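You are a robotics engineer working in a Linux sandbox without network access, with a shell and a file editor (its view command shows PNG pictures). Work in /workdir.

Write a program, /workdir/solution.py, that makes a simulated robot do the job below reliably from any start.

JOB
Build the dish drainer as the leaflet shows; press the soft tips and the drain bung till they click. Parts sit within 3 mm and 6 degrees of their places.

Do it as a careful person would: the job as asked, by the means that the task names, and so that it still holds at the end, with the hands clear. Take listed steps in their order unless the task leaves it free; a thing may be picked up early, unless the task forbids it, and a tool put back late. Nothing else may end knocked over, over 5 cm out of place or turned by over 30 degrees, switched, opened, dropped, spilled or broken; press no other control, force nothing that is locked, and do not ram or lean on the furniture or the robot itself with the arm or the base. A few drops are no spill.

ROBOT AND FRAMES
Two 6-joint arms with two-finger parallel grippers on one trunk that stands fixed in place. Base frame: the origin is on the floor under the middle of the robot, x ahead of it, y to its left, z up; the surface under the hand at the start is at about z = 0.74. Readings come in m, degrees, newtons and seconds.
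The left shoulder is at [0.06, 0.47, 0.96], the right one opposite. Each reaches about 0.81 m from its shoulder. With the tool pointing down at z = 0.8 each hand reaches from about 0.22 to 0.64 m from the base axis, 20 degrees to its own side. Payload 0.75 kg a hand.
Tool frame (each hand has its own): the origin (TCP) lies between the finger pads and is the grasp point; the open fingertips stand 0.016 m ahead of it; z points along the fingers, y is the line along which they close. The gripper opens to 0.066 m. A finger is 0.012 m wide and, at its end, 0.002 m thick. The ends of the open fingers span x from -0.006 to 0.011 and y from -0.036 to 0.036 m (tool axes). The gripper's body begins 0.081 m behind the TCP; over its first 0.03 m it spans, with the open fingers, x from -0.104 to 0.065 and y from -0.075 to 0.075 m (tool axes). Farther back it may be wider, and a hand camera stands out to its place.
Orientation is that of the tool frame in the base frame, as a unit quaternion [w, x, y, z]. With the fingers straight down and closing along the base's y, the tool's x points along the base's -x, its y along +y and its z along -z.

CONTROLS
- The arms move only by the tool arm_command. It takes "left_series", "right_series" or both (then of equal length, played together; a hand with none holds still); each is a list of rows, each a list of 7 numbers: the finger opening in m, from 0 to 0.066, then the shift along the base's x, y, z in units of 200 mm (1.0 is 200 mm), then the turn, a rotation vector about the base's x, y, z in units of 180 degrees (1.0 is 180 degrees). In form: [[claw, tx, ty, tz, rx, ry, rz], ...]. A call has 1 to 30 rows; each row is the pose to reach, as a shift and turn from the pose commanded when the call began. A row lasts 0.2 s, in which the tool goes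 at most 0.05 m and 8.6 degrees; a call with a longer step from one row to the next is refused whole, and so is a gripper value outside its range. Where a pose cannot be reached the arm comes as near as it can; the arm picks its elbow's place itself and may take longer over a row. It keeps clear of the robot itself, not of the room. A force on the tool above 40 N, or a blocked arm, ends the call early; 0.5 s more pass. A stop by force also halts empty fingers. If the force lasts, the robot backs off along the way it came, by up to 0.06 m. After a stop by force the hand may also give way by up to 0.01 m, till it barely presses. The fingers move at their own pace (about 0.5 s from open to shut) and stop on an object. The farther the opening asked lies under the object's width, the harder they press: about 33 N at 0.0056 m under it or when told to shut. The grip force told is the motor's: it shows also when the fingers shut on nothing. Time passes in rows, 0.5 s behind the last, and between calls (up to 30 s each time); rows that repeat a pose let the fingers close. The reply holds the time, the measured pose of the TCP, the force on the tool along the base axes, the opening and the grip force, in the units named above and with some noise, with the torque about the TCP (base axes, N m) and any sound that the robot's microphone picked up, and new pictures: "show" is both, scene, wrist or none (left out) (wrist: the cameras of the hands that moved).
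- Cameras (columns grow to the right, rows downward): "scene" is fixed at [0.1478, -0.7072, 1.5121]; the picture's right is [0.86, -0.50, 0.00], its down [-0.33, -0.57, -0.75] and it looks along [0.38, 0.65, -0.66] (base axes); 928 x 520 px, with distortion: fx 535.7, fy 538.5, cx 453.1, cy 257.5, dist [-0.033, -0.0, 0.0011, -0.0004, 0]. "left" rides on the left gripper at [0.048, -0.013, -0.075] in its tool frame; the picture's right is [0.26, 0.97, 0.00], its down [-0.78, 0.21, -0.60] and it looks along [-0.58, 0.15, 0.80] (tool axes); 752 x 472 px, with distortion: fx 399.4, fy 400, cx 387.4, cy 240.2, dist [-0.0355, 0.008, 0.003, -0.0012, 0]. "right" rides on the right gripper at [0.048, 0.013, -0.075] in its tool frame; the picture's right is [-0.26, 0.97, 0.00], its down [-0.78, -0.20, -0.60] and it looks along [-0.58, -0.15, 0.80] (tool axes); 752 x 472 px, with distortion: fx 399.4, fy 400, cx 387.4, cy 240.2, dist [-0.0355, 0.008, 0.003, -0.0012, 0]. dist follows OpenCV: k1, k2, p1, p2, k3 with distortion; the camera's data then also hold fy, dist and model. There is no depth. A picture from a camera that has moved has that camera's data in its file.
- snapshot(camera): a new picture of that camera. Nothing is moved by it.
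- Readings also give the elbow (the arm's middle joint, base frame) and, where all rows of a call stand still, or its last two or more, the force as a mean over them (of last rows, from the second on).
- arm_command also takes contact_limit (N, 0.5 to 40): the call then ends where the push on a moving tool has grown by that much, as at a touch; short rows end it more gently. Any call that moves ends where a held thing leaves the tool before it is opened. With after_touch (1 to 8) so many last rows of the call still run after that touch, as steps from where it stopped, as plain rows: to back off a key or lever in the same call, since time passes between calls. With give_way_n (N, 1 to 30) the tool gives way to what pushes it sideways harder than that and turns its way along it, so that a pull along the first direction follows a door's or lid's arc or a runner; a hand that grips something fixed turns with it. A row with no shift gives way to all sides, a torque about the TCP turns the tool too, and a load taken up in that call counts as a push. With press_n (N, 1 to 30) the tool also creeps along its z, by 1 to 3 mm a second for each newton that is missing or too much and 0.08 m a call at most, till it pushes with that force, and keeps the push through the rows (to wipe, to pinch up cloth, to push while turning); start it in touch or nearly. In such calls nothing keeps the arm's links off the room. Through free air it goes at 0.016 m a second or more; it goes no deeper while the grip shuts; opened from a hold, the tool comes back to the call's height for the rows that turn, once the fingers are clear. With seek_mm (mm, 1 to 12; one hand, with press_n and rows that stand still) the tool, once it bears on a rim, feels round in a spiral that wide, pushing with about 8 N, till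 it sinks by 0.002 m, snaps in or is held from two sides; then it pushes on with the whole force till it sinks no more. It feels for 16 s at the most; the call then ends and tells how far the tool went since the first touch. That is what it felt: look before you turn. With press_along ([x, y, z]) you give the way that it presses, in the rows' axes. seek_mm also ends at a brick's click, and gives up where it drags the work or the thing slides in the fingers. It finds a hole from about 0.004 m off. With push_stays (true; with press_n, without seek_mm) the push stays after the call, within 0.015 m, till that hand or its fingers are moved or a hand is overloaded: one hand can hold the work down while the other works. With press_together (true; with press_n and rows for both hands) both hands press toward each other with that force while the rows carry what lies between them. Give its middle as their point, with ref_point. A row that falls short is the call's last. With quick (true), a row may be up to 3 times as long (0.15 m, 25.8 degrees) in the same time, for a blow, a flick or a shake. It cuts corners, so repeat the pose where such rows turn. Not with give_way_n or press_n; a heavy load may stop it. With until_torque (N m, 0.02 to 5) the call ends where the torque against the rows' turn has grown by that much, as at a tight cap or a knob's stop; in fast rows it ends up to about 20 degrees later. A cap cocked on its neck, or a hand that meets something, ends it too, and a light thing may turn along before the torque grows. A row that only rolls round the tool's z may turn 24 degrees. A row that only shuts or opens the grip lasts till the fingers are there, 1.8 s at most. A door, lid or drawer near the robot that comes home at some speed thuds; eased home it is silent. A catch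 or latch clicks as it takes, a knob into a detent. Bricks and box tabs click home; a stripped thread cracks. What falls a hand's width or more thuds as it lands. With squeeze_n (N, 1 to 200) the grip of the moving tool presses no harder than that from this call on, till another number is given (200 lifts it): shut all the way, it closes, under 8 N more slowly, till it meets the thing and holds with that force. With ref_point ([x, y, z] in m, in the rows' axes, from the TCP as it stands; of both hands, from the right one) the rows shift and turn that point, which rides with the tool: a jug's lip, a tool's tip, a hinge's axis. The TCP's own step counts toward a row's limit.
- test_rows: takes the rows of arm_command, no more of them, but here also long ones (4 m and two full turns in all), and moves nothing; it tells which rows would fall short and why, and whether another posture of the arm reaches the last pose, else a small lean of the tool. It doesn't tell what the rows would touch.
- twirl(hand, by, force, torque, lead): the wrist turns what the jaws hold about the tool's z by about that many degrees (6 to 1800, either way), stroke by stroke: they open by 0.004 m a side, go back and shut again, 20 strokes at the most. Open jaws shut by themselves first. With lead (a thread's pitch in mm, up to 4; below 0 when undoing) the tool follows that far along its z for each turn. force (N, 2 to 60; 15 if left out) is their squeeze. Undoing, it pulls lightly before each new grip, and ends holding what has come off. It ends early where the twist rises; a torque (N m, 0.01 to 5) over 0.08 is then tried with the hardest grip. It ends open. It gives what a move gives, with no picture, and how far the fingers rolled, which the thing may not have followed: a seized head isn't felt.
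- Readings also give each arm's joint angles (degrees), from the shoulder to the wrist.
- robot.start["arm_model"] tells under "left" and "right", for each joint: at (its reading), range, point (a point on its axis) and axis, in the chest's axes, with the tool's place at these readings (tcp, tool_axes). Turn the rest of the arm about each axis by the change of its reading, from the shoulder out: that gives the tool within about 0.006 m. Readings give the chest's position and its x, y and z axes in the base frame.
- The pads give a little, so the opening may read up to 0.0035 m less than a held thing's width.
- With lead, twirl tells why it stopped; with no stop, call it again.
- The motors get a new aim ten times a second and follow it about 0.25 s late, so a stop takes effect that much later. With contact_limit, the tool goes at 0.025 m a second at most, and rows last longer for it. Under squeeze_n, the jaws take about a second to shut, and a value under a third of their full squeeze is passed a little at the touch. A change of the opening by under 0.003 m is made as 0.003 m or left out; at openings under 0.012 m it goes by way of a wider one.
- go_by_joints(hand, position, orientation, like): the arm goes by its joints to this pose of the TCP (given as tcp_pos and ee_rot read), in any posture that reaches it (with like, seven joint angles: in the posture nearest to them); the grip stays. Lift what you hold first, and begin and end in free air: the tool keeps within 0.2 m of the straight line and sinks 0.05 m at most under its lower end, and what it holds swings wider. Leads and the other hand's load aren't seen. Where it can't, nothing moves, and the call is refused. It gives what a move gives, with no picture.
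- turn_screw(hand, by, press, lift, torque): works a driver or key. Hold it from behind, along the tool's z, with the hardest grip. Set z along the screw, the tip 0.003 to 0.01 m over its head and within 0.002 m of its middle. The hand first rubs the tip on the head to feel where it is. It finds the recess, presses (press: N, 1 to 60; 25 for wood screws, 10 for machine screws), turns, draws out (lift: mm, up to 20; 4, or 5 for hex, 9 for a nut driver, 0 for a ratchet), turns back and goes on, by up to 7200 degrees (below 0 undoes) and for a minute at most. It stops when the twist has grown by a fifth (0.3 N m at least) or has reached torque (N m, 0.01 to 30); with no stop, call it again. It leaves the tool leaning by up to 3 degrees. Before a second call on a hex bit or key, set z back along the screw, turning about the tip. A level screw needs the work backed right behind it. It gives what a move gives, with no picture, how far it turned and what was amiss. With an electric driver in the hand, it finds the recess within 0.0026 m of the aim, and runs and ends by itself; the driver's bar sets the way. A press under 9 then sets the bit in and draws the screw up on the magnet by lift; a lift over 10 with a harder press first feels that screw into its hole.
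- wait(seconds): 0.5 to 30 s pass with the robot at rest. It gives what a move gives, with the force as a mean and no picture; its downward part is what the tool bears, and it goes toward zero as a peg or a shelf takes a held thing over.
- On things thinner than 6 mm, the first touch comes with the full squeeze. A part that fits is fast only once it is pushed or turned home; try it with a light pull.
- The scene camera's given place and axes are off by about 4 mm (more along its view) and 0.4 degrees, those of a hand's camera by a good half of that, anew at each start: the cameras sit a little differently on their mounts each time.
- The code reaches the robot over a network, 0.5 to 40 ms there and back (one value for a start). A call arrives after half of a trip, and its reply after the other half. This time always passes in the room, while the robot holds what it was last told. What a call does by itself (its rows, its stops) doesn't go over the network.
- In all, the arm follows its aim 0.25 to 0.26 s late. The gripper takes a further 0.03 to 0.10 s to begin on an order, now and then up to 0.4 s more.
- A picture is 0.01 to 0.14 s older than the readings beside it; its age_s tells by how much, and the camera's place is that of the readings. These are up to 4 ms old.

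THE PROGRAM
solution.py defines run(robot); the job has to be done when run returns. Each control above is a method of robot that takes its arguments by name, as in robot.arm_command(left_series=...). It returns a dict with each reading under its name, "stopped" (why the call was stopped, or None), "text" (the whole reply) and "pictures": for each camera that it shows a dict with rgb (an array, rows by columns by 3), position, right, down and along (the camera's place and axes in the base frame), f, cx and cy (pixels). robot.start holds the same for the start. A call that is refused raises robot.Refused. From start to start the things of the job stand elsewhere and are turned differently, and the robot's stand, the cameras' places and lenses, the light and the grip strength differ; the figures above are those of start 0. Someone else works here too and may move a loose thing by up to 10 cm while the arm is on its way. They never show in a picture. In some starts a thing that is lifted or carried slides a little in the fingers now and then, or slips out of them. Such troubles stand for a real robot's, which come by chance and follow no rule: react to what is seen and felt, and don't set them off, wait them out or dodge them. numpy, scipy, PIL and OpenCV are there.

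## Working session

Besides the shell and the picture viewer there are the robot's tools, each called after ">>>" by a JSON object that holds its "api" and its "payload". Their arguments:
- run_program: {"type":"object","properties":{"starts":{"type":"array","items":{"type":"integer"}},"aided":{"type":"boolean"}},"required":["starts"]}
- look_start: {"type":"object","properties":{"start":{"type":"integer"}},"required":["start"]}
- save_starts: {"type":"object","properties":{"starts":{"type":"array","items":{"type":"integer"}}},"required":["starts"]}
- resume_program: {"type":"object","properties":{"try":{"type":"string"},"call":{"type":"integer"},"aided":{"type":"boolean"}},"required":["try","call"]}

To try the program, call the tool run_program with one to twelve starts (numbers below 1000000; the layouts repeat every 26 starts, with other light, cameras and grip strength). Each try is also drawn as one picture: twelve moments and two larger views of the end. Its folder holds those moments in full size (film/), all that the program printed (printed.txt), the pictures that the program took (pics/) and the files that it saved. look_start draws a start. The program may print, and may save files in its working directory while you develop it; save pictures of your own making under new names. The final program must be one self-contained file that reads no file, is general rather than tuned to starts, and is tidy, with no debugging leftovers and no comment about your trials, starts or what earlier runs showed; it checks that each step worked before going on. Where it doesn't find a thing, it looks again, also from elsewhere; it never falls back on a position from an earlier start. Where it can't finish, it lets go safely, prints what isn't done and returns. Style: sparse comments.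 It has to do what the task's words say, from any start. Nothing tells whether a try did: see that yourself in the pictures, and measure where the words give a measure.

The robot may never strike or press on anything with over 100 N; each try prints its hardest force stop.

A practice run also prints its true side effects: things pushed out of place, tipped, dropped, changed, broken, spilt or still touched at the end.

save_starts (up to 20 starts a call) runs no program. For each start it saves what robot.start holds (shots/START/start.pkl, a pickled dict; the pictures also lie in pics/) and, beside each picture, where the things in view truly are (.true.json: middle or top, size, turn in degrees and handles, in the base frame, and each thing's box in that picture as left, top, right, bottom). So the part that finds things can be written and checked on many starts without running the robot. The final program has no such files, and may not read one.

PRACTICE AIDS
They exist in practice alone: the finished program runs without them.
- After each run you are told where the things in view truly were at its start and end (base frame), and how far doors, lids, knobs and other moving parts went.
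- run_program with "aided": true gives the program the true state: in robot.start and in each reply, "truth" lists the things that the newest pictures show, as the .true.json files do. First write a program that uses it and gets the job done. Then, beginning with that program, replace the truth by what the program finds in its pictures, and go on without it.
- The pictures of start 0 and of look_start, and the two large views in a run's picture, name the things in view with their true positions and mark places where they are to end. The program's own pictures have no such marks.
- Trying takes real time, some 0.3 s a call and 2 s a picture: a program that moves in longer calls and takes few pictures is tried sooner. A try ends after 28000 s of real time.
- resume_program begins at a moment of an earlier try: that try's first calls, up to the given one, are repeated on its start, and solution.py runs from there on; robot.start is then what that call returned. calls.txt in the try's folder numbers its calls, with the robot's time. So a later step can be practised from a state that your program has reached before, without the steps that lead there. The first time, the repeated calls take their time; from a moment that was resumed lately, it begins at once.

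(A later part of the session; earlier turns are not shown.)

```bash
cd /workdir; cat src/g_plan.py src/h_look.py
```

```text
# ---------------------------------------------------------------- choosing grasps

LEAD, LIFT, CHANGE = .045, .042, 2.
NOBODY = np.zeros((0, 8, 3))


class Seat:
    """Where a part goes, how deep it goes in and how hard it may be pushed. With a base, the place rides on that part."""

    def __init__(self, name, place, depth, force, clicks=False, base=None):
        self.name, self.place, self.depth, self.force, self.clicks, self.base = name, place, depth, force, clicks, base

    @property
    def T(self):
        return self.base.T @ pose(self.place) if self.base else pose(self.place)


def strain(Q):
    return 4 * DEG / (leeway(Q) + 2 * DEG) + .06 * (np.abs(Q[..., 3]) + np.abs(Q[..., 5]))


class Plan:
    """Ways to get a part into a seat, by setting it down or passing it on where one grasp will not do."""

    def __init__(self, room, part, seat, play=PLAY):
        self.room, self.part, self.seat, self.shape, self.play = room, part, seat, part.shape, play
        self.ahead = {arm: self.table(arm, seat.T[None], seat.depth + .02)[0][0] for arm in room.arms}
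        self.lays = None

    def table(self, arm, poses, lift, grasps=None, widths=None):
        """For each pose of the part and each grasp: the cost of handling it there, and the best spin."""
        shape = self.shape
        extra = shape.costs if grasps is None else np.zeros(1)
        grasps, widths = (shape.grasps, shape.widths) if grasps is None else (grasps, widths)
        H = poses[:, None, None] @ (shape.spins[None] @ grasps[:, None])
        cost = np.full(H.shape[:3], np.inf)
        tips = H[..., 2, 3] + .015 * H[..., 2, 2] - (widths[:, None] + self.play) / 2 * np.abs(H[..., 2, 1])
        at = np.nonzero((H[..., 2, 2] < .3) & (tips > ground(H[..., :3, 3]) - .002))
        Q = arm.solve(np.stack([H[at], backed(H[at], LEAD), raised(H[at], lift)]))
        good = (leeway(Q) > .5 * DEG).all(0) & (np.abs(Q[1:] - Q[0]) < .7).all((0, 2))
        for width in np.unique(widths):
            own = good & (widths[at[1]] == width)
            if own.any():
                clear = self.room.clearance(arm, Q[:, own].reshape(-1, 6), min(width + self.play, WIDE), [self.part], False, NOBODY).reshape(3, -1)
                clear = np.minimum(clear[0], clear[1:].min(0) - .001)
                here = tuple(a[own] for a in at)
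                cost[here] = np.where(clear > self.play / 10, .003 / (np.maximum(clear, 0) + .001) + strain(Q[:, own]).max(0) + extra[here[1]], np.inf)
        return cost.min(2), cost.argmin(2)

    def free_spots(self):
        x, y = grid(np.arange(-.25, -.13, .015), np.arange(-.4, .4, .02))
        B = np.vstack([self.room.fixed, self.room.things(self.part)])
        room = np.minimum(cKDTree(B[:, :2]).query(np.c_[x, y])[0], BOARD_LOW[0] - x + .015) - self.shape.size
        middle = np.mean([arm.base[1, 3] for arm in self.room.arms])
        best = {np.argmin(np.abs(y - middle - side) + np.abs(x + .19) + 6 * np.maximum(.06 - room, 0)) for side in (0, -.17, .17)}
        return [np.array([x[i], y[i], 0]) for i in best if room[i] > .02]

    def widen(self):
        """Allows for one more change of grasp."""
        shape, arms = self.shape, self.room.arms
        if shape.lays:
            if self.lays is None:
                turned = np.concatenate([shape.yaws(rest, 20 * DEG) for rest in shape.rests[:shape.lays]])
                self.lays = shape.set_down(np.concatenate([pose(spot) @ turned for spot in self.free_spots()] + [np.zeros((0, 4, 4))]))
                self.at_lays = {arm: self.table(arm, self.lays, LIFT)[0] for arm in arms}
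            self.from_lays = np.min([(self.at_lays[arm] + self.ahead[arm]).min(1) for arm in arms], 0) + CHANGE + .3 * (self.lays[:, 2, 2] < .9)
            further = {arm: (self.at_lays[arm] + self.from_lays[:, None]).min(0, initial=np.inf) for arm in arms}
        else:
            P = shape.grasps[:, :3, 3] + shape.grasps[:, :3, 2] * .008
            apart = norm(P[:, None] - P[None], axis=2)
            crowding = np.where(apart > .029, .03 / np.maximum(apart, .01), np.inf)
            further = {arm: (crowding + self.ahead[self.room.other(arm)]).min(1) + CHANGE for arm in arms}
        self.before, self.ahead = self.ahead, {arm: np.minimum(self.ahead[arm], further[arm]) for arm in arms}

    def pick(self):
        """The arm, grasp and width with which to take the part, or None."""
        shape, arms = self.shape, self.room.arms
        tables = [self.table(arm, self.part.T[None], LIFT) for arm in arms]
        here, spins = np.array([t[0][0] for t in tables]), np.array([t[1][0] for t in tables])
        direct = total = here + [self.ahead[arm] for arm in arms]
        for changes in range(2 if shape.lays else 1):
            if total.min() > 4.5 + 3.5 * changes:
                self.widen()
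                total = here + [self.ahead[arm] for arm in arms]
        checked = total == direct if not shape.lays else total > -1
        for _ in range(14):
            a, k = np.unravel_index(total.argmin(), total.shape)
            if checked[a, k]:
                break
            total[a, k] = min(direct[a, k], here[a, k] + self.passing(arms[a], inverse(shape.grasps[k]), shape.widths[k])[0] - .5)
            checked[a, k] = True
        total = np.where(checked, total, direct)
        a, k = np.unravel_index(total.argmin(), total.shape)
        self.cost = total[a, k]
        return (arms[a], shape.spins[spins[a, k]] @ shape.grasps[k], shape.widths[k]) if total[a, k] < np.inf else None

    def onward(self, arm):
        """What to do with the part in this hand: ('seat', pose), ('lay', pose), ('pass', how) or None."""
        held = inverse(arm.grip)[None], np.array([arm.grip_width])
        cost, spin = self.table(arm, self.seat.T[None], self.seat.depth + .02, *held)
        best = cost[0, 0], ('seat', self.seat.T @ self.shape.spins[spin[0, 0]])
        for changes in range(2 if self.shape.lays else 1):
            if best[0] < 3.5 + 3.5 * changes:
                break
            self.widen()
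            if self.shape.lays:
                cost, spin = self.table(arm, self.lays, LIFT, *held)
                i = (cost[:, 0] + self.from_lays).argmin()
                other = cost[i, 0] + self.from_lays[i], ('lay', self.lays[i] @ self.shape.spins[spin[i, 0]])
            else:
                other = self.passing(arm, arm.grip, arm.grip_width)
            best = min(best, other, key=lambda option: option[0])
        self.cost = best[0]
        return best[1] if best[0] < np.inf else None

    def passing(self, giver, grip, width):
        """Cost of a handover, with the giver's joint angles and the taker's grasp and width."""
        room, shape, taker = self.room, self.shape, self.room.other(giver)
        k, s = grid(np.nonzero((self.before[taker] < np.inf) & (shape.widths == shape.widths[0]))[0], np.arange(0, len(shape.spins), 1 + len(shape.spins) // 20))
        G = shape.spins[s] @ shape.grasps[k]
        meeting = grip @ G
        (giving, given), (taking, taken) = gripper(width + self.play), gripper(shape.widths[0] + self.play)
        clear = np.minimum(gap(giving, moved(meeting, taken)).min(1), gap(taking, moved(inverse(meeting), given)).min(1))
        cost = self.before[taker][k] + CHANGE + np.where(clear > .005, .01 / np.maximum(clear, .001), np.inf)
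        middle = np.mean([arm.base[:3, 3] for arm in room.arms], 0)
        bearing, tilt, roll = grid(np.arange(-120, 121, 20) * DEG, np.arange(0, 106, 15) * DEG, np.arange(0, 360, 20) * DEG)
        places = middle + np.c_[tuple(grid((.32, .42), (-.08, 0, .08), (.03,)))]
        H = pose(places[:, None], rot_z(bearing) @ rot_y(np.pi - tilt) @ rot_z(roll)).reshape(-1, 4, 4)
        H = H[(leeway(giver.solve(np.stack([H, backed(H, LEAD)]))) > 4 * DEG).all(0)]
        own, options = giver.solve(H), []
        for i in np.argsort(cost)[:min(16, (cost < np.inf).sum())]:
            Q = taker.solve(np.stack([H @ meeting[i], backed(H @ meeting[i], LEAD + .01)]))
            total = np.where((leeway(Q) > 4 * DEG).all(0), cost[i] + np.abs(strain(Q)).max(0) + strain(own), np.inf)
            options += [(total[j], i, own[j], Q[:, j]) for j in np.argsort(total)[:3] if total[j] < np.inf]
        for total, i, q, Q in sorted(options, key=lambda option: option[0])[:20]:
            if room.clearance(giver, q[None], width + self.play, other=NOBODY)[0] > .02 and \
                    room.clearance(taker, Q, shape.widths[0] + self.play, [self.part], other=giver.solids(q, width), berth=0).min() > .005:
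                return total, ('pass', (q, G[i], shape.widths[0]))
        return np.inf, None


# ---------------------------------------------------------------- looking

def tinted(pic, shape, P):
    """Whether the picture shows the part's colour at these points."""
    kind, least = shape.tint
    layer = pic.layer(kind)
    return pic.sample(layer, pic.project(P)[None])[0] > np.median(layer[::8, ::8]) + least


def hints(pics, shape, count):
    """Places where the pictures show the part's colour and nothing known, the likeliest first."""
    cell = min(shape.core / 2, .005)
    xs, ys = np.arange(1.5 * shape.size - .345, .3, cell), np.arange(shape.size - .6, .6 - shape.size, cell)
    P = np.c_[tuple(grid(xs, ys, [0]))]
    P[:, 2] = ground(P) + 1.6 * shape.core
    votes, looks = np.zeros(len(P)), np.full(len(P), .4)
    for pic in pics:
        bare = np.nonzero(pic.open_at(pic.project(P), np.where(pic.local(P)[:, 2] > .05, 8, 0)))[0]
        for piece in np.array_split(bare, len(bare) // 30000 + 1) if len(bare) else []:
            votes[piece] += tinted(pic, shape, P[piece])
        looks[bare] += 1
    score = cv2.GaussianBlur((votes / looks).reshape(len(xs), -1), (0, 0), .6 * shape.core / cell).ravel()
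    out = []
    while len(out) < count and score.max() > .2:
        out.append(P[score.argmax()])
        score[norm(P - out[-1], axis=1) < shape.size + shape.core] = 0
    return out


def nearest_pictures(pics, place, count):
    return sorted((pic for pic in pics if pic.shows(place + np.outer([0, .01], EZ), 8).any()), key=lambda pic: norm(pic.eye - place))[:count]


def examine(pics, shape, place, radius):
    """Fits of the part as it may rest near this place, the best first."""
    step = max(.002, radius / 8)
    turning = np.clip(2.2 * step / shape.size, 10 * DEG, 30 * DEG)
    prior = spread([.01, .01, .002], np.array([7, 7, 20]) * DEG)
    fits = []
    for rest in shape.rests:
        starts = search(pics, shape, pose(place) @ shape.yaws(rest, turning), disc(radius, step), 3)
        fits += [Fit(pics, shape.edges, T, prior) for T in starts]
        if shape.core > .01 and max(fit.share for fit in fits) < .7 and rest is shape.rests[0]:
            tipped = np.concatenate([pose(place, turn(o * a * DEG)) @ shape.yaws(rest, 15 * DEG) for o in SIDES for a in (10, 20)])
            fits += [Fit(pics, shape.edges, T, spread(.01, 7 * DEG)) for T in search(pics, shape, tipped, disc(radius, step), 5)]
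        if shape.core > .01 and max(fit.share for fit in fits) > .7:
            break
    return sorted(fits, key=lambda fit: fit.missed - fit.support)


def refit(pics, shape, T, prior, shifts, turns=(np.zeros(3),), pivot=None):
    """Fits a part that should be at T; where that fits badly, these shifts and turns are searched as well."""
    fit = Fit(pics, shape.edges, T, prior)
    if fit.share < .72:
        pivot = moved(T, shape.middle) if pivot is None else pivot
        poses = [pose(pivot, turn(v)) @ pose(-pivot) @ T for v in turns]
        for start in search(pics, shape, poses, shifts, 3, False):
            other = Fit(pics, shape.edges, start, prior)
            if other.support - other.missed > fit.support - fit.missed + .15 * (fit.support + fit.missed):
                fit = other
    return fit


class Scout:
    """Moves the arms about, takes pictures and keeps track of where things are."""

    def __init__(self, robot):
        self.robot, self.pictures = robot, []
        self.arms = [Arm(robot, 'left'), Arm(robot, 'right')]
        scene = Picture(robot.start['pictures']['scene'])
        self.kit = find_kit(scene)
        if self.kit is None:
            self.settle_in(pose((.5, 0, TABLE)))
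            scene = Picture(robot.snapshot(camera='scene')['pictures']['scene'])
            self.kit = find_kit(scene)
        if self.kit is None:
            raise Trouble('the tray is not to be seen')
        self.settle_in(self.kit)

    def settle_in(self, kit):
        self.room = Room(self.arms, kit, np.array(self.robot.start['pictures']['scene']['position']))
        for arm in self.arms:
            arm.place(kit)
            arm.fit_fingers(Picture(self.robot.start['pictures'][arm.name]))
        self.stand_aside()

    def stand_aside(self):
        for arm in self.arms:
            if norm(arm.q - arm.aside) > .1:
                self.travel(arm, arm.aside)

    def travel(self, arm, q, berth=.012, **options):
        room, other = self.room, self.room.other(arm)
        if not arm.synced:
            arm.sync()
        opening = arm.width if arm.held else arm.opening
        if not other.held and q is not arm.park and room.clearance(arm, q[None], opening)[0] < \
                min(.014, room.clearance(arm, q[None], opening, other=NOBODY)[0]):
            self.travel(other, other.park)
        path, pace = room.path(arm, q, opening, berth=berth), 1.
        if path is None and not other.held and q is not arm.park and norm(other.q - other.park) > .2:
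            self.travel(other, other.park)
            path = room.path(arm, q, opening, berth=berth)
        if path is None:
            path, pace = room.path(arm, q, opening, .005, berth=0), .5
        if path is None:
            raise Trouble(f'the {arm.name} arm finds no free way')
        note('  travel', arm.name, len(path), pace, q / DEG)  #D
        return arm.follow(path, pace, **options)

    def keep(self, pic):
        pic.hands = {arm: arm.hand() for arm in self.arms}
        for old in self.pictures[:-2]:
            old.layers.clear()
        self.pictures = self.pictures[-13:] + [pic]
        record(self, pic)  #D
        return pic

    def overview(self):
        """A picture of the fixed camera, placed by the tray."""
        self.stand_aside()
        pic = Picture(self.robot.snapshot(camera='scene')['pictures']['scene']).seen_from(self.kit)
        pic.cover(np.concatenate([arm.solids() for arm in self.arms]))
        pic.hide(self.room.things())
        pic.T = fit_camera(pic, kit_edges(pic.eye), spread(.004, .3 * DEG), (6, 4, 3, 2)).T
        return self.keep(pic)

    def look(self, arm, q=None):
        """Takes a picture with this arm's camera, at the joint angles q if given, and learns from it where the camera is."""
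        reply = arm.send([arm.aim], show='wrist') if q is None else self.travel(arm, q, show='wrist')
        other = self.room.other(arm)
        other.read(reply)
        pic = Picture(reply['pictures'][arm.name])
        if len(arm.sightings) < 5 and arm.width > .06:
            arm.fit_fingers(pic)
        pic.T, J = arm.camera(arm.q)
        pic.cover(np.concatenate([arm.solids()[:4], other.solids(), [self.room.leaflet]]))
        pic.hide(self.room.things())
        cov = 2 * J @ arm.cov @ J.T + np.linalg.inv(spread(.0004, .07 * DEG))
        E, prior = kit_edges(pic.eye), np.linalg.inv(cov)
        doubt = pic.f[0] * np.sqrt(np.trace(cov[3:, 3:]) / 3 + np.trace(cov[:3, :3]) / 3 / .25 ** 2)
        starts = [None]
        if doubt > 2.5:
            rolls = np.arange(-4, 5) * 1.5 * DEG if doubt > 10 else [0.]
            starts += [pic.T @ pose(R=turn([d[1] / 430, -d[0] / 430, 0]) @ rot_z(-roll))
                       for d, roll in search_picture(pic, E[pic.shows(E[:, :3])], int(min(66, 3.5 * doubt + 6)), rolls, 3)]
        fit = max((fit_camera(pic, E, prior, (7, 5, 3, 2) if doubt > 2.5 else (5, 3, 2), T) for T in starts), key=lambda fit: fit.support)
        note('  look', arm.name, 'doubt %.1f share %.2f support %.0f' % (doubt, fit.share, fit.support), offset(fit.T, pic.T) * UNITS)  #D
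        if fit.share > .45 and fit.support > (20 if doubt < 5 else 60):
            arm.sightings.append((arm.q, fit.T, fit.info))
            arm.calibrate()
            pic.T = arm.camera(arm.q)[0]
        return self.keep(pic)

    def viewpoint(self, arm, P, distance, pitch, unlike=(), without=(), other=None):
        """Joint angles from which the camera sees the points P well, from about this far and this steeply, and
        not along the directions in unlike."""
        room, middle = self.room, P.mean(0)
        other = room.other(arm).solids() if other is None else other
        bearing, steep, far = grid(np.arange(0, 360, 15) * DEG, np.array([15, 27, 40, 55, 70, 85]) * DEG, (1, 1.25, 1.6, 2.1))
        rays = np.c_[np.cos(steep) * np.cos(bearing), np.cos(steep) * np.sin(bearing), -np.sin(steep)]
        eyes = middle - rays * (distance * far)[:, None]
        R = axes(rays, np.cross(EZ, rays))[:, None] @ rot_z(np.arange(0, 360, 20) * DEG) @ rot_x(-.2)
        Q = arm.solve(pose(eyes[:, None], R) @ inverse(arm.mount))
        cost = np.where(leeway(Q) > 3 * DEG, np.abs(strain(Q)) + .15 * norm(Q - arm.q, axis=2), np.inf)
        own = 1.5 * np.log(far) + np.abs(steep - pitch * DEG) + sum(2 * (rays @ unit(way)) ** 4 for way in unlike)
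        usable = np.nonzero(cost.min(1) < np.inf)[0]
        B, screens = np.vstack([room.fixed, room.things(*without)]), np.concatenate([other, [room.leaflet]])
        for point in P:
            D, sight = B[:, :3] - point, eyes[usable] - point
            near = norm(D, axis=1) > B[:, 3] + .001
            along = unit(sight) @ D[near].T
            behind = ((along > 0) & (along * along > (D[near] ** 2).sum(1) - B[near, 3] ** 2)).any(1)
            own[usable] += 4 / len(P) * (behind | (struck(screens, point, sight, .001) < 1))
        cost += own[:, None]
        order = np.argsort(cost, None)[:min(900, (cost < np.inf).sum())]
        for piece in np.array_split(Q.reshape(-1, 6)[order], 15):
            clear = room.clearance(arm, piece, arm.opening, other=other) > .016 if len(piece) else []
            if any(clear):
                return piece[np.argmax(clear)]
        return None

    def calibrate(self, arm):
        """Views of the tray from several sides show the arm's errors."""
        for bearing, tilt, roll in ((-45, 0, 0), (-10, 15, 40), (-80, 20, -50), (-50, 35, 70), (-45, 20, 0), (-20, 10, -30), (-60, 10, 20)):
            R = rot_z(bearing * arm.side * DEG) @ rot_y(np.pi - tilt * DEG) @ rot_z(roll * arm.side * DEG)
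            sights = arm.mount[:3, 3] + np.outer(np.arange(.36 if not arm.sightings else .28, .46, .02), arm.mount[:3, :3] @ unit([0, -.15, 1]))
            Q = arm.solve(pose(EZ * FLOOR - sights @ R.T, R))
            Q = Q[leeway(Q) > 0]
            Q = Q[self.room.clearance(arm, Q, WIDE, other=NOBODY) > .015] if len(Q) else Q
            if len(arm.sightings) < 4 and len(Q):
                self.look(arm, Q[0])
        if len(arm.sightings) < 3:
            raise Trouble(f'the {arm.name} camera cannot make out the tray')

    def sweep(self, arm, places, pitch=75, unlike=()):
        """Pictures from high up of these places."""
        pics = []
        for x, y in places:
            q = self.viewpoint(arm, np.array([[x, y, .02]]), .34, pitch, unlike, other=NOBODY)
            if q is not None:
                pics.append(self.look(arm, q))
        return pics

    def screen(self, pics, *without):
        B = np.vstack([self.room.fixed, self.room.things(*without)])
        for pic in pics:
            pic.hide(B)
        return pics

    def spot(self, part, pics, near=None):
        """Looks for a part in these pictures: by its colour, or else round about a place."""
        shape = part.shape
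        self.screen(pics, part)
        places = hints(pics, shape, 5) if shape.tint else [near + d for d in disc(.1, .05)] if near is not None else []
        found = []
        for place in places:
            seen = nearest_pictures(pics, place, 3)
            fits = examine(seen, shape, place, max(.7 * shape.size, .008)) if seen else []
            fit = fits[0] if fits else None
            note('  spot', shape.name, place * 1e3, len(seen), fit and (moved(fit.T, shape.middle) * 1e3, fit.T[:3, 2], '%.2f %.0f' % (fit.share, fit.support)))  #D
            if fit and fit.share > .4 and fit.support > 300 * shape.size * (.4 if len(seen) < 2 else 1):
                found.append(fit)
                if fit.share > .6:
                    break
        if found:
            fit = max(found, key=lambda fit: fit.share)
            part.T, part.info, part.sure = fit.T, softened(np.linalg.inv(fit.cov), spread(.002, 5 * DEG)), False
        return bool(found)

    def watcher(self, place):
        """The free arm that is nearest to a place."""
        return min((arm for arm in self.arms if not arm.held), key=lambda arm: norm(arm.base[:2, 3] - place[:2]))

    def inspect(self, part):
        """Close views from different sides, till it is clear how the part lies."""
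        shape, arm, pics = part.shape, self.watcher(part.middle), []
        for _ in range(4):
            P = moved(part.T, shape.solid[::len(shape.solid) // 6 + 1, :3])
            q = self.viewpoint(arm, P, .14 + 1.3 * shape.size, 55, [pic.eye - part.middle for pic in pics], [part], NOBODY)
            if q is None:
                break
            pics.append(self.look(arm, q))
            if len(pics) < 2:
                continue
            fits = examine(self.screen(pics, part), shape, part.middle, .008 + .1 * shape.size)
            fits.insert(0, Fit(pics, shape.edges, part.T, spread(.01, 10 * DEG)))
            fit = max(fits, key=lambda fit: fit.support - fit.missed)
            rival = max([f.share for f in fits if angle(f.T[:3, 2], fit.T[:3, 2]) > .6], default=0)
            ribs = shape.ribs(pics, fit.T) if shape.name == 'teal cup' else 1
            note('  inspect', shape.name, moved(fit.T, shape.middle) * 1e3, fit.T[:3, 2], 'share %.2f rival %.2f' % (fit.share, rival), ribs)  #D
            if fit.share < .45:
                break
            part.T, part.info = fit.T @ pose(R=rot_z(np.pi / 2 * (ribs < 0))), softened(np.linalg.inv(fit.cov), spread(.0006, .7 * DEG))
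            part.sure = True
            if fit.share > rival + .1 and abs(ribs) > .3:
                break
        return part.sure

    def confirm(self, part, pics, doubt=spread(.0007, 1 * DEG)):
        """Refines a part's pose by these pictures; False if they show that it is not there."""
        prior = softened(part.info, doubt)
        fit = refit(self.screen(pics, part), part.shape, part.T, prior, disc(.008, .0015))
        note('  confirm', part.shape.name, 'share %.2f support %.0f' % (fit.share, fit.support), offset(fit.T, part.T) * UNITS)  #D
        if fit.share > .45:
            part.T, part.info = fit.T, softened(fit.info + prior, spread(.0003, .3 * DEG))
        return fit.share > .45 or fit.missed < 6

    def measure(self, arm, pics):
        """Refines the pose of the part in this hand; False if the pictures show that it is not there."""
        part = arm.held
        own = [pic.seen_from(pic.hands[arm]) for pic in self.screen(pics, part)]
        fit = refit(own, part.shape, arm.grip, arm.grip_info, disc(.014, .002)[:, [0, 2, 1]], np.outer(np.arange(-40, 41, 5) * DEG, EY), EZ * .008)
        note('  measure', part.shape.name, 'share %.2f support %.0f' % (fit.share, fit.support), offset(fit.T, arm.grip) * UNITS, np.sqrt(np.diag(fit.cov)) * UNITS)  #D
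        if fit.share > .45:
            arm.grip, arm.grip_info = fit.T, softened(fit.info + arm.grip_info, spread(.0005, .4 * DEG))
            arm.carry()
        return fit.share > .45 or fit.missed < 6
```

```bash
cd /workdir; cat src/i_hands.py src/j_job.py src/x_dev.py src/y_run.py; cat dev.py tplan.py
```

```text
# ---------------------------------------------------------------- taking and putting

class Builder(Scout):
    """Takes parts, passes them on and puts them into their seats."""

    def take(self, arm, part, grasp, width, play=PLAY):
        """Takes a part from where it rests, or from the other hand."""
        giver = self.room.other(arm) if self.room.other(arm).held is part else None
        opening = min(width + play, WIDE)
        arm.opening = min(arm.opening, opening)
        self.travel(arm, arm.solve(backed(part.T @ grasp, LEAD)), .002 if giver else .012)
        if arm.opening < opening:
            arm.open(opening)
        pic, before = self.look(arm), part.T
        if not (self.measure(giver, [pic]) if giver else self.confirm(part, [pic])):
            part.sure = False
            raise Trouble(f'the {part.shape.name} is not where it was')
        H = part.T @ grasp
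        arm.slide(backed(H, .018), .45)
        arm.settle(backed(H, .018), within=.0012)
        arm.slide(H, .2)
        arm.settle(H, within=.0008)
        arm.open(0)
        arm.open(0)
        note(' grasp', part.shape.name, arm.name, 'width %.1f' % (arm.width * 1e3), offset(arm.hand(), H) * UNITS)  #D
        if not max(width * .55 - .0025, .0003) < arm.width < width + .006:
            arm.open(opening)
            arm.slide(backed(H, LEAD), .4, False)
            part.sure = False
            raise Trouble(f'the fingers missed the {part.shape.name}')
        seen, nominal = inverse(arm.hand()) @ part.T, inverse(grasp)
        pinch = pose(EZ * .008)
        slip = offset(seen @ inverse(nominal) @ pinch, pinch) * [1, 0, 1, 0, 1, 0]
        arm.held, arm.grip_width, arm.grip = part, width, nudged(pinch, slip) @ inverse(pinch) @ nominal
        arm.grip_info = taken_at(spread([.002, .0006, .002], np.array([2, 5, 2]) * DEG), pinch[:3, 3] - arm.grip[:3, 3])
        part.seat, part.sure = None, False
        if giver:
            giver.held = None
            self.withdraw(giver, giver.grip_width + play)
        else:
            arm.slide(raised(arm.hand(), .006), .1, False)
            arm.slide(raised(H, LIFT), .25)
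        self.check_grip(arm)

    def check_grip(self, arm):
        if arm.width < max(arm.grip_width * .55 - .0025, .0003):
            raise Dropped(f'the {arm.held.shape.name} slipped out of the fingers')

    def withdraw(self, arm, opening):
        arm.open(opening)
        arm.open(opening)
        way = next((way for way in (LEAD, .03, .015) if leeway(arm.solve(backed(arm.hand(), way))) > -2 * DEG), 0)
        arm.slide(backed(arm.hand(), way), .35, False)

    def let_go(self, arm, play=PLAY):
        part = arm.held
        arm.ease()
        arm.held, part.info = None, spread(.0015, 3 * DEG)
        self.withdraw(arm, arm.grip_width + play)

    def observe(self, arm, unlike=(), base=None):
        """A picture of the part in this hand, taken with the other hand's camera."""
        part, watcher = arm.held, self.room.other(arm)
        low = part.shape.solid[np.argsort(part.shape.solid[:, 2])[:len(part.shape.solid) * 2 // 3 + 1], :3]
        P = moved(part.T, np.vstack([low[::len(low) // 5 + 1], part.shape.hull[np.argsort(part.shape.hull[:, 2])[:8:3]]]))
        moving = np.concatenate([arm.solids(arm.solve(H), WIDE if wide else None) for H, wide in ((raised(arm.hand(), -.03), 0), (arm.hand(), 0))
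                                 if leeway(arm.solve(H)) > -3 * DEG])
        q = self.viewpoint(watcher, P, .125 + .9 * part.shape.size, 27, unlike, [part], moving)
        return [] if q is None else [self.look(watcher, q)]

    def lay(self, arm, T, play=PLAY):
        """Sets the part down in order to take it in another way."""
        part = arm.held
        self.travel(arm, arm.solve(raised(T @ inverse(arm.grip), LIFT)))
        self.check_grip(arm)
        self.measure(arm, [self.look(arm)])
        H = T @ inverse(arm.grip)
        arm.slide(raised(H, .007), .35)
        arm.settle(raised(H, .005), within=.0015)
        arm.slide(raised(H, -.0015), .06, False)
        note(' lay', part.shape.name, arm.name, offset(arm.hand(), H) * UNITS)  #D
        self.let_go(arm, play)
        part.T, part.info, part.sure = part.shape.set_down(pose(part.T[:3, 3], T[:3, :3])), spread([.002, .002, .0005], np.array([2, 2, 5]) * DEG), True

    def height(self, arm, seat):
        return (arm.hand() @ arm.grip)[2, 3] - seat.T[2, 3]

    def insert(self, arm, seat, T, play=PLAY):
        """Puts the part into its seat, turned as in T. Returns whether it clicked."""
        part, spin = arm.held, inverse(seat.T) @ T

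        def hand_at(height):
            return raised(seat.T @ spin, height) @ inverse(arm.grip)

        self.travel(arm, arm.solve(hand_at(seat.depth + .02)))
        views = []
        for attempt in range(4):
            for _ in range(3):
                self.check_grip(arm)
                before = hand_at(0)
                pics = [self.look(arm)]
                pics += self.observe(arm, [pics[0].eye - part.middle] + views[-1:])
                if not self.measure(arm, pics):
                    raise Dropped(f'the {part.shape.name} is not to be seen in the fingers')
                if seat.base and not self.confirm(seat.base, pics):
                    raise Trouble(f'the {seat.base.shape.name} is not where it was')
                arm.slide(hand_at(seat.depth + .006))
                if np.abs(moved(hand_at(0), moved(arm.grip, part.shape.hull)) - moved(before, moved(arm.grip, part.shape.hull))).max() < .003:
                    break
            views.append(pics[-1].eye - part.middle)
            arm.settle(hand_at(seat.depth + .003), arm.grip[:3, 3], .0004)
            arm.clicked = False
            if self.sink(arm, seat, hand_at):
                self.let_go(arm, play)
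                return arm.clicked
            arm.ease()
            arm.slide(hand_at(seat.depth + .012), .15, False)
            arm.grip_info = softened(arm.grip_info, spread(.002, 3 * DEG))
        raise Trouble(f'the {part.shape.name} does not go in')

    def sink(self, arm, seat, hand_at):
        """Lowers the part into its seat and pushes it home; False if it stays on the rim."""
        def report(tag): note(' sink', tag, 'height %.1f' % (self.height(arm, seat) * 1e3), (arm.hand() @ arm.grip)[:2, 3] * 1e3 - seat.T[:2, 3] * 1e3, arm.clicked, arm.width)  #D
        height = seat.depth + .003
        while height > 0:
            height = max(height - max(.003, .6 * (seat.depth - height)), 0)
            arm.slide(hand_at(height), .05 + 2 * (seat.depth - height), False)
            report('%.1f' % (height * 1e3))  #D
            if self.height(arm, seat) > height + .0025:
                break
        for force in np.arange(4, seat.force + 1, 4):
            height = self.height(arm, seat)
            if arm.clicked if seat.clicks else height < .0008 and force > 4:
                break
            if height > seat.depth - .0015 and force > 10:
                return False
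            reply = arm.push(hand_at(height - .001), force)
            report('force %.0f %s %s' % (force, reply[arm.name + '_wrist_force'], reply['stopped']))  #D
            if reply['stopped']:
                break
        return arm.clicked or self.height(arm, seat) < seat.depth - .005

    def check(self, part, seat, pics):
        """Measures a part at its seat: how far it is from home, or None if it is not seen there."""
        home = min(seat.T @ part.shape.spins, key=lambda T: norm(T - part.T))
        prior = spread([.001, .001, .005], np.array([2.5, 2.5, 2.5]) * DEG)
        fit = refit(self.screen(pics, part), part.shape, home, prior, np.outer(np.arange(0, min(seat.depth, .03) + .003, .0015), EZ))
        note(' check', seat.name, 'share %.2f support %.0f' % (fit.share, fit.support), fit.off * UNITS, np.sqrt(np.diag(fit.cov)) * UNITS)  #D
        if fit.share < .45:
            return None
        part.T, part.info = fit.T, softened(fit.info + prior, spread(.0004, .4 * DEG))
        return fit.off


# ---------------------------------------------------------------- the job

class Job(Builder):
    def __init__(self, robot):
        super().__init__(robot)
        peg, hoop, tip = Peg(), Hoop(), Tip()
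        self.bung, self.tips = Part(Bung()), [Part(tip) for _ in range(4)]
        self.teal, self.white = Part(Cup(True)), Part(Cup(False))
        self.pegs = [Part(peg, pose((x, y, BOARD))) for x, y, _ in PEG_HOLDERS]
        self.hoops = [Part(hoop, pose(pair.mean(0) * [1, 1, 0] + EZ * BOARD)) for pair in HOOP_HOLDERS.reshape(-1, 2, 3)[::-1]]
        self.divider = Part(Divider(), pose(DIVIDER_HOLDER * [1, 1, 0] + EZ * BOARD))
        self.racked = self.pegs + self.hoops + [self.divider]
        self.loose = [self.teal] + self.tips + [self.bung, self.white]
        self.room.parts = self.racked + self.loose
        for part in self.racked:
            part.info, part.sure = spread([.0007, .0007, .0003], 1 * DEG), True

    def survey(self):
        room = self.room
        scene = self.overview()
        card = find_leaflet([scene])
        if card.share > .4:
            room.leaflet = moved(card.T, Leaflet().solid)
        scene.cover(np.concatenate([arm.solids() for arm in self.arms] + [[room.leaflet]]))
        pics = [scene]
        for arm in self.arms:
            self.calibrate(arm)
            pics += self.sweep(arm, np.array([(-.16, .12), (.1, .16), (.1, .4), (-.14, .4)]) * [1, arm.side])
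            self.travel(arm, arm.park)
        for part in self.loose:
            self.spot(part, pics)
            note('found', part.shape.name, None if part.T is None else (part.middle * 1e3, part.T[:3, 2]))  #D
        room.wary = False

    def build(self, part, seat):
        room = self.room
        for _ in range(9):
            holder = next((arm for arm in self.arms if arm.held), None)
            if not holder:
                if not part.sure and not self.inspect(part):
                    raise Trouble(f'the {part.shape.name} is lost')
                plan = Plan(room, part, seat)
                choice = plan.pick()
                if choice is None:
                    raise Trouble(f'the {part.shape.name} cannot be taken')
                note('PICK', part.shape.name, choice[0].name, '%.1f' % plan.cost, choice[0].solve(part.T @ choice[1]) / DEG, inverse(choice[1])[:3, 2], choice[1][:3, 3] * 1e3)  #D
                self.take(choice[0], part, *choice[1:])
                continue
            plan = Plan(room, part, seat)
            kind, how = plan.onward(holder) or ('', None)
            note('NEXT', kind, '%.1f' % plan.cost)  #D
            if kind == 'seat':
                self.insert(holder, seat, how)
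                self.check(part, seat, [self.look(room.other(holder))])
                part.seat = seat
                return
            elif kind == 'lay':
                self.lay(holder, how)
            elif kind == 'pass':
                self.travel(holder, how[0])
                self.take(room.other(holder), part, *how[1:])
            else:
                raise Trouble(f'there is no way on with the {part.shape.name}')

    def steps(self):
        yield self.bung, Seat('bung', DRAIN * [1, 1, 0] + EZ * FLOOR, .0059, 24, True)
        for peg, k in zip(self.pegs, (1, 2, 0, 3)):
            yield peg, Seat(f'peg {k + 1}', PEG_SOCKETS[k] * [1, 1, 0] + EZ * FLOOR, .0194, 12)
        for tip, peg in zip(self.tips, self.pegs):
            yield tip, Seat('tip', EZ * .088, .012, 24, True, peg)
        for hoop, pair in zip(self.hoops, HOOP_SOCKETS.reshape(-1, 2, 3)[::-1]):
            yield hoop, Seat('hoop', pair.mean(0) * [1, 1, 0] + EZ * FLOOR, .0154, 12)
        yield self.white, Seat('white cup', CUP_SEATS['white'], .011, 12)
        yield self.teal, Seat('teal cup', CUP_SEATS['teal'], .011, 12)
        yield self.divider, Seat('divider', EZ * .003, .082, 12, base=self.teal)


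import pickle, time, traceback, os
cv2.setNumThreads(1)
np.set_printoptions(precision=2, suppress=True, linewidth=220, legacy='1.25')
LOG = open('log.txt', 'w')
DUMP = open('dump.pkl', 'wb')
CALLS = open('replies.pkl', 'wb')
class Rec:
    n, t = 0, 0.
    def __init__(self, robot):
        self.robot, self.start, self.Refused = robot, robot.start, robot.Refused
        self.save('start', {}, robot.start)
    def save(self, name, kw, r):
        r = dict(r); r['pictures'] = {k: {a: b for a, b in v.items() if a != 'rgb'} for k, v in r.get('pictures', {}).items()}
        pickle.dump((name, kw, r), CALLS); CALLS.flush()
    def __getattr__(self, name):
        def call(**kw):
            r = getattr(self.robot, name)(**kw)
            Rec.n += 1; Rec.t = r.get('time', Rec.t); Rec.last = r
            self.save(name, kw, r)
            if r['stopped'] or r.get('heard'): note('!!', (r['stopped'] or '')[:90], r.get('heard'))
            return r
        return call
def note(*words):
    print('%d %.0f|' % (Rec.n, Rec.t), *words, file=LOG, flush=True)
def record(job, pic):
    name = [k for k in Rec.last['pictures']][0]
    pickle.dump(dict(n=Rec.n, name=name, T=pic.T, data={a: b for a, b in Rec.last['pictures'][name].items() if a != 'rgb'}, hands={a.name: a.hand() for a in job.arms},
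                     solids={a.name: a.solids() for a in job.arms}, leaflet=job.room.leaflet, parts=[(p.shape.name, p.T) for p in job.room.parts],
                     held={a.name: job.room.parts.index(a.held) for a in job.arms if a.held}), DUMP); DUMP.flush()
def START(): return int(os.getcwd().split('start')[-1].split('_')[0])
TRACE = open('trace.pkl', 'wb')
STATES = open('states.pkl', 'wb')
def trace(*things): pickle.dump((Rec.n,) + things, TRACE); TRACE.flush()
def state(job):
    parts = job.room.parts
    pickle.dump(dict(n=Rec.n, kit=job.kit, leaflet=job.room.leaflet, parts=[(p.shape.name, p.T, p.seat and p.seat.name) for p in parts],
                     arms=[dict({k: getattr(a, k) for k in 'base zero mount q width opening grip grip_width'.split()}, held=a.held and parts.index(a.held)) for a in job.arms]), STATES); STATES.flush()
def run(robot):
    job = Job(Rec(robot))
    job.survey()
    want = ['', 'bung', 'peg tip', 'hoop', 'white teal divider'][START() // 26 % 5]
    if not want:
        job.inspect(job.bung)
        return
    for part, seat in job.steps():
        if want and seat.name.split()[0] not in want:
            continue
        note('=====', seat.name); state(job)
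        try:
            job.build(part, seat)
        except Exception:
            note(''.join(l for l in traceback.format_exc().splitlines(True) if '^^' not in l and '~~' not in l)[-600:]); state(job)
            break
    note('cpu', time.process_time())
import os
os.environ['OMP_NUM_THREADS']=os.environ['OPENBLAS_NUM_THREADS']='1'
import pickle,glob,json,sys,time
def load(*fs,g=None):
    for f in fs: exec(compile(open(f).read(),f,'exec'),g if g is not None else globals())
load(*sorted(glob.glob('/workdir/src/[a-w]_*.py')))
cv2.setNumThreads(1)
np.set_printoptions(precision=2,suppress=True,linewidth=190)
def bgr(pic,gain=1.3,sc=1): return cv2.resize(cv2.convertScaleAbs(pic.rgb[:,:,::-1],alpha=gain),None,fx=sc,fy=sc,interpolation=cv2.INTER_CUBIC)
def draw(pic,E,im=None,gain=1.3,sc=1,col=None):
    if im is None: im=bgr(pic,gain,sc)
    if len(E)==0: return im
    uv,n,w=in_picture(pic,E); f,_,g,_=match(pic,E,3)
    for a,b,k in zip(uv,f,g):
        c=col or ((0,255,0) if k>0 and norm(a-b)<1.2 else (0,0,255))
        cv2.circle(im,tuple(np.round(((a+.5)*sc-.5)*16).astype(int)),10,c,-1,cv2.LINE_AA,4)
    return im
def crop(im,pic,P,r,sc=1):
    u,v=np.round((pic.project(P)+.5)*sc).astype(int); r=int(r*sc); u=int(np.clip(u,0,im.shape[1])); v=int(np.clip(v,0,im.shape[0]))
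    return np.pad(im,((r,r),(r,r),(0,0)))[v:v+2*r,u:u+2*r].copy()
def sheet(ims,cols,name='v/a.png',sc=1):
    ims=[cv2.resize(i,None,fx=sc,fy=sc,interpolation=cv2.INTER_AREA) if sc!=1 else i for i in ims]
    H=max(i.shape[0] for i in ims);W=max(i.shape[1] for i in ims)
    ims=[np.pad(i,((0,H-i.shape[0]),(0,W-i.shape[1]),(0,0))) for i in ims]
    while len(ims)%cols: ims.append(ims[0]*0)
    cv2.imwrite('/workdir/'+name,np.vstack([np.hstack(ims[i:i+cols]) for i in range(0,len(ims),cols)]))
def label(im,t,s=.5): im=np.ascontiguousarray(im); cv2.putText(im,str(t),(3,14),0,s,(0,0,255),1,cv2.LINE_AA); return im
def start(s): return pickle.load(open(f'/workdir/shots/{s}/start.pkl','rb'))
def kit_true(s): s%=26; return pose([.528+.05*(s in(14,18)),.003+.05*(s in(6,18,23)),.74])
def pics(run):
    out=[]
    for d in pickle.load(open(f'/workdir/runs/{run}/pics.pkl','rb')):
        p=Picture(d['data']); p.T=d['T']; p.__dict__.update({k:v for k,v in d.items() if k not in('data','w')}); p.widths=d['w']; out.append(p)
    return out
def stream(f):
    with open(f,'rb') as h:
        while True:
            try: yield pickle.load(h)
            except Exception: return
def dump(run,only=None):
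    """pictures of a run by call number"""
    run=run if '/' in run else '/workdir/runs/'+run; out={}
    files=sorted((f for f in glob.glob(run+'/pics/*.png') if not os.path.basename(f).startswith('000')),key=lambda f:int(os.path.basename(f).split('_')[0])); k=0
    for d in stream(run+'/dump.pkl'):
        j=k
        while j<len(files) and not(files[j].endswith(d['name']+'.png') and np.allclose(json.load(open(files[j][:-3]+'json'))['position'],d['data']['position'],atol=2e-4)): j+=1
        if j==len(files): print('no picture',d['n'],d['name']); continue
        f=[files[j]]; k=j+1
        if only is not None and d['n'] not in only: continue
        p=Picture(dict(d['data'],rgb=cv2.imread(f[0])[:,:,::-1].copy())); p.T=d['T']; p.__dict__.update({k:v for k,v in d.items() if k not in('data',)})
        S=d['solids']
        p.cover(np.concatenate([S['left'][:4] if d['name']=='left' else S['left'],S['right'][:4] if d['name']=='right' else S['right'],[d['leaflet']] if d['name']!='scene' or d['leaflet'][:,2].max()>.281 else S['left'][:1]]))
        out[d['n']]=p
    return out
SH=dict(tip=Tip(),bung=Bung(),peg=Peg(),hoop=Hoop(),teal=Cup(True),white=Cup(False),div=Divider())
BYNAME={s.name:s for s in SH.values()}
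def overlay(V,shape,T,r=50,sc=3,gain=1.4,size=None):
    c=moved(T,shape.middle); out=[]
    for p in V:
        rr=size and shape.size*1.25*p.f[0]/p.local(c)[2]; s=size/2/rr if size else sc
        out.append(crop(draw(p,seen_edges(p,shape.edges,T),gain=gain,sc=s),p,c,rr or r,s))
    return out
def near(V,shape,T,n=4):
    c=moved(T,shape.middle); W=[p for p in V if p.shows(moved(T,shape.hull)).mean()>.85]
    return sorted(W,key=lambda p:norm(p.eye-c))[:n]
def things(s):
    out=json.load(open(glob.glob(f'/workdir/shots/{s%26}/pics/*scene*.true.json')[0]))['things']; K=inverse(kit_true(s))
    for t in out: t['c']=moved(K,t['centre'])
    return out
from dev import *
rng=np.random.default_rng(int(os.environ.get('SEED',0)))
def world(s):
    class Rb: pass
    rb=Rb(); rb.start=start(s); A=[Arm(rb,h) for h in('left','right')]; K=kit_true(s)
    for a in A: a.place(K); a.q=a.park.copy(); a.width=WIDE
    R=Room(A,K,np.array(rb.start['pictures']['scene']['position'])); R.wary=False; lf=find_leaflet([Picture(rb.start['pictures']['scene']).seen_from(K)]); R.leaflet=moved(lf.T,Leaflet().solid)
    P=dict(peg=[Part(SH['peg'],pose(h*[1,1,0]+EZ*BOARD)) for h in PEG_HOLDERS],hoop=[Part(SH['hoop'],pose((-.01,y,BOARD))) for y in HOOP_HOLDERS[::-2,1]],div=[Part(SH['div'],pose((.13,.29,BOARD)))],tip=[])
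    for t in things(s):
        k={'soft':'tip','teal':'teal','whit':'white'}.get(t['name'][:4])
        if k:
            sh=SH[k]; R0=rot_z(rng.uniform(0,6.28))@rot_y(t['tilt']*DEG) if t['tilt']>30 else rot_z(t['yaw']*DEG+np.pi/2*rng.integers(2))
            P.setdefault(k,[]).append(Part(sh,sh.set_down(pose(t['c'],R0)@pose(-sh.middle))))
    ex=json.load(open('extra.json')).get(str(s),{}) if os.path.exists('extra.json') else {}
    b=ex.get('bung',[.137,.086]); P['bung']=[Part(SH['bung'],SH['bung'].set_down(pose([b[0],b[1],0],rot_z(b[2] if len(b)>2 else rng.uniform(0,6.28)))@SH['bung'].rests[0]))]
    while len(P['tip'])<4: P['tip'].append(Part(SH['tip'],pose((-.2,-.42+.03*len(P['tip']),0))))
    R.parts=sum(P.values(),[]); return R,P
def desc(arm,H): 
    q=arm.solve(H); return '%s t%.0f a%.0f q%s'%(arm.name[0],np.degrees(np.arccos(-H[2,2])),np.degrees(np.arctan2(H[1,2],H[0,2])),np.round(q/DEG).astype(int).tolist())
def go(R,arm,H,op,log):
    q=arm.solve(H); p=R.path(arm,q,op)
    if p is None: log.append('NOPATH')
    elif len(p)>1: log.append('via%d'%(len(p)-1))
    arm.q=q
def do(R,part,seat,V):
    t=time.process_time(); log=[]; out=''
    for leg in range(6):
        holder=[a for a in R.arms if a.held]; pl=Plan(R,part,seat)
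        if not holder:
            r=pl.pick()
            if r is None: out+='FAILPICK'; break
            arm,G,w=r; R.other(arm).q=R.other(arm).park; H=part.T@G; log.append('pick %.1f '%pl.cost+desc(arm,H)); go(R,arm,backed(H,LEAD),min(w+PLAY,WIDE),log); out+='%s%.0f'%(arm.name[0].upper(),pl.cost)
            arm.held,arm.grip,arm.grip_width,arm.width=part,inverse(G),w,w; arm.q=arm.solve(raised(H,LIFT)); continue
        arm=holder[0]; r=pl.onward(arm)
        if r is None: out+='FAILON'; arm.held=None; break
        if r[0]=='pass':
            q,G,w=r[1]; go(R,arm,arm.hand(q),arm.width,log); arm.carry(); tk=R.other(arm); log.append('pass '+desc(arm,arm.hand())+' > '+desc(tk,part.T@G))
            p=R.path(tk,tk.solve(backed(part.T@G,LEAD)),w+PLAY,berth=.003)
            if p is None: log.append('NOPATH')
            tk.q=tk.solve(part.T@G); tk.held,tk.grip,tk.grip_width,tk.width=part,inverse(G),w,w; arm.held=None; arm.q=arm.park; out+='>'; continue
        H=r[1]@inverse(arm.grip); log.append(r[0]+' %.1f '%pl.cost+desc(arm,H)); go(R,arm,raised(H,seat.depth+.02 if r[0]=='seat' else LIFT),arm.width,log)
        arm.held=None; part.T=r[1]; arm.q=arm.solve(backed(H,LEAD))
        if r[0]=='seat': break
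        out+='_'
    part.T=seat.T
    if V: print(' ',seat.name,'%.1fs'%(time.process_time()-t),' | '.join(log))
    return out+'!'*log.count('NOPATH')
def job(s,V):
    R,P=world(s); t=time.process_time(); o=[do(R,P['bung'][0],Seat('bung',DRAIN-EZ*.008,.008,30),V)]
    order=[1,2,0,3]
    for p,k in zip(P['peg'],order): o.append(do(R,p,Seat('peg%d'%k,PEG_SOCKETS[k]*[1,1,0]+EZ*FLOOR,.0194,8),V))
    for p,b in zip(P['tip'],P['peg']): o.append(do(R,p,Seat('tip',EZ*.088,.012,30,True,b),V))
    for p,y in zip(P['hoop'],HOOP_SOCKETS[::-2,1]): o.append(do(R,p,Seat('hoop',(-.022,y,FLOOR),.0154,8),V))
    for k in('white','teal'): o.append(do(R,P[k][0],Seat(k,CUP_SEATS[k],.011,8),V))
    o.append(do(R,P['div'][0],Seat('div',EZ*.003,.082,8,base=P['teal'][0]),V))
    print(s,' '.join(o),'%.0fs'%(time.process_time()-t),flush=True)
if __name__=='__main__':
    for s in sys.argv[2:]: job(int(s),int(sys.argv[1]))
```

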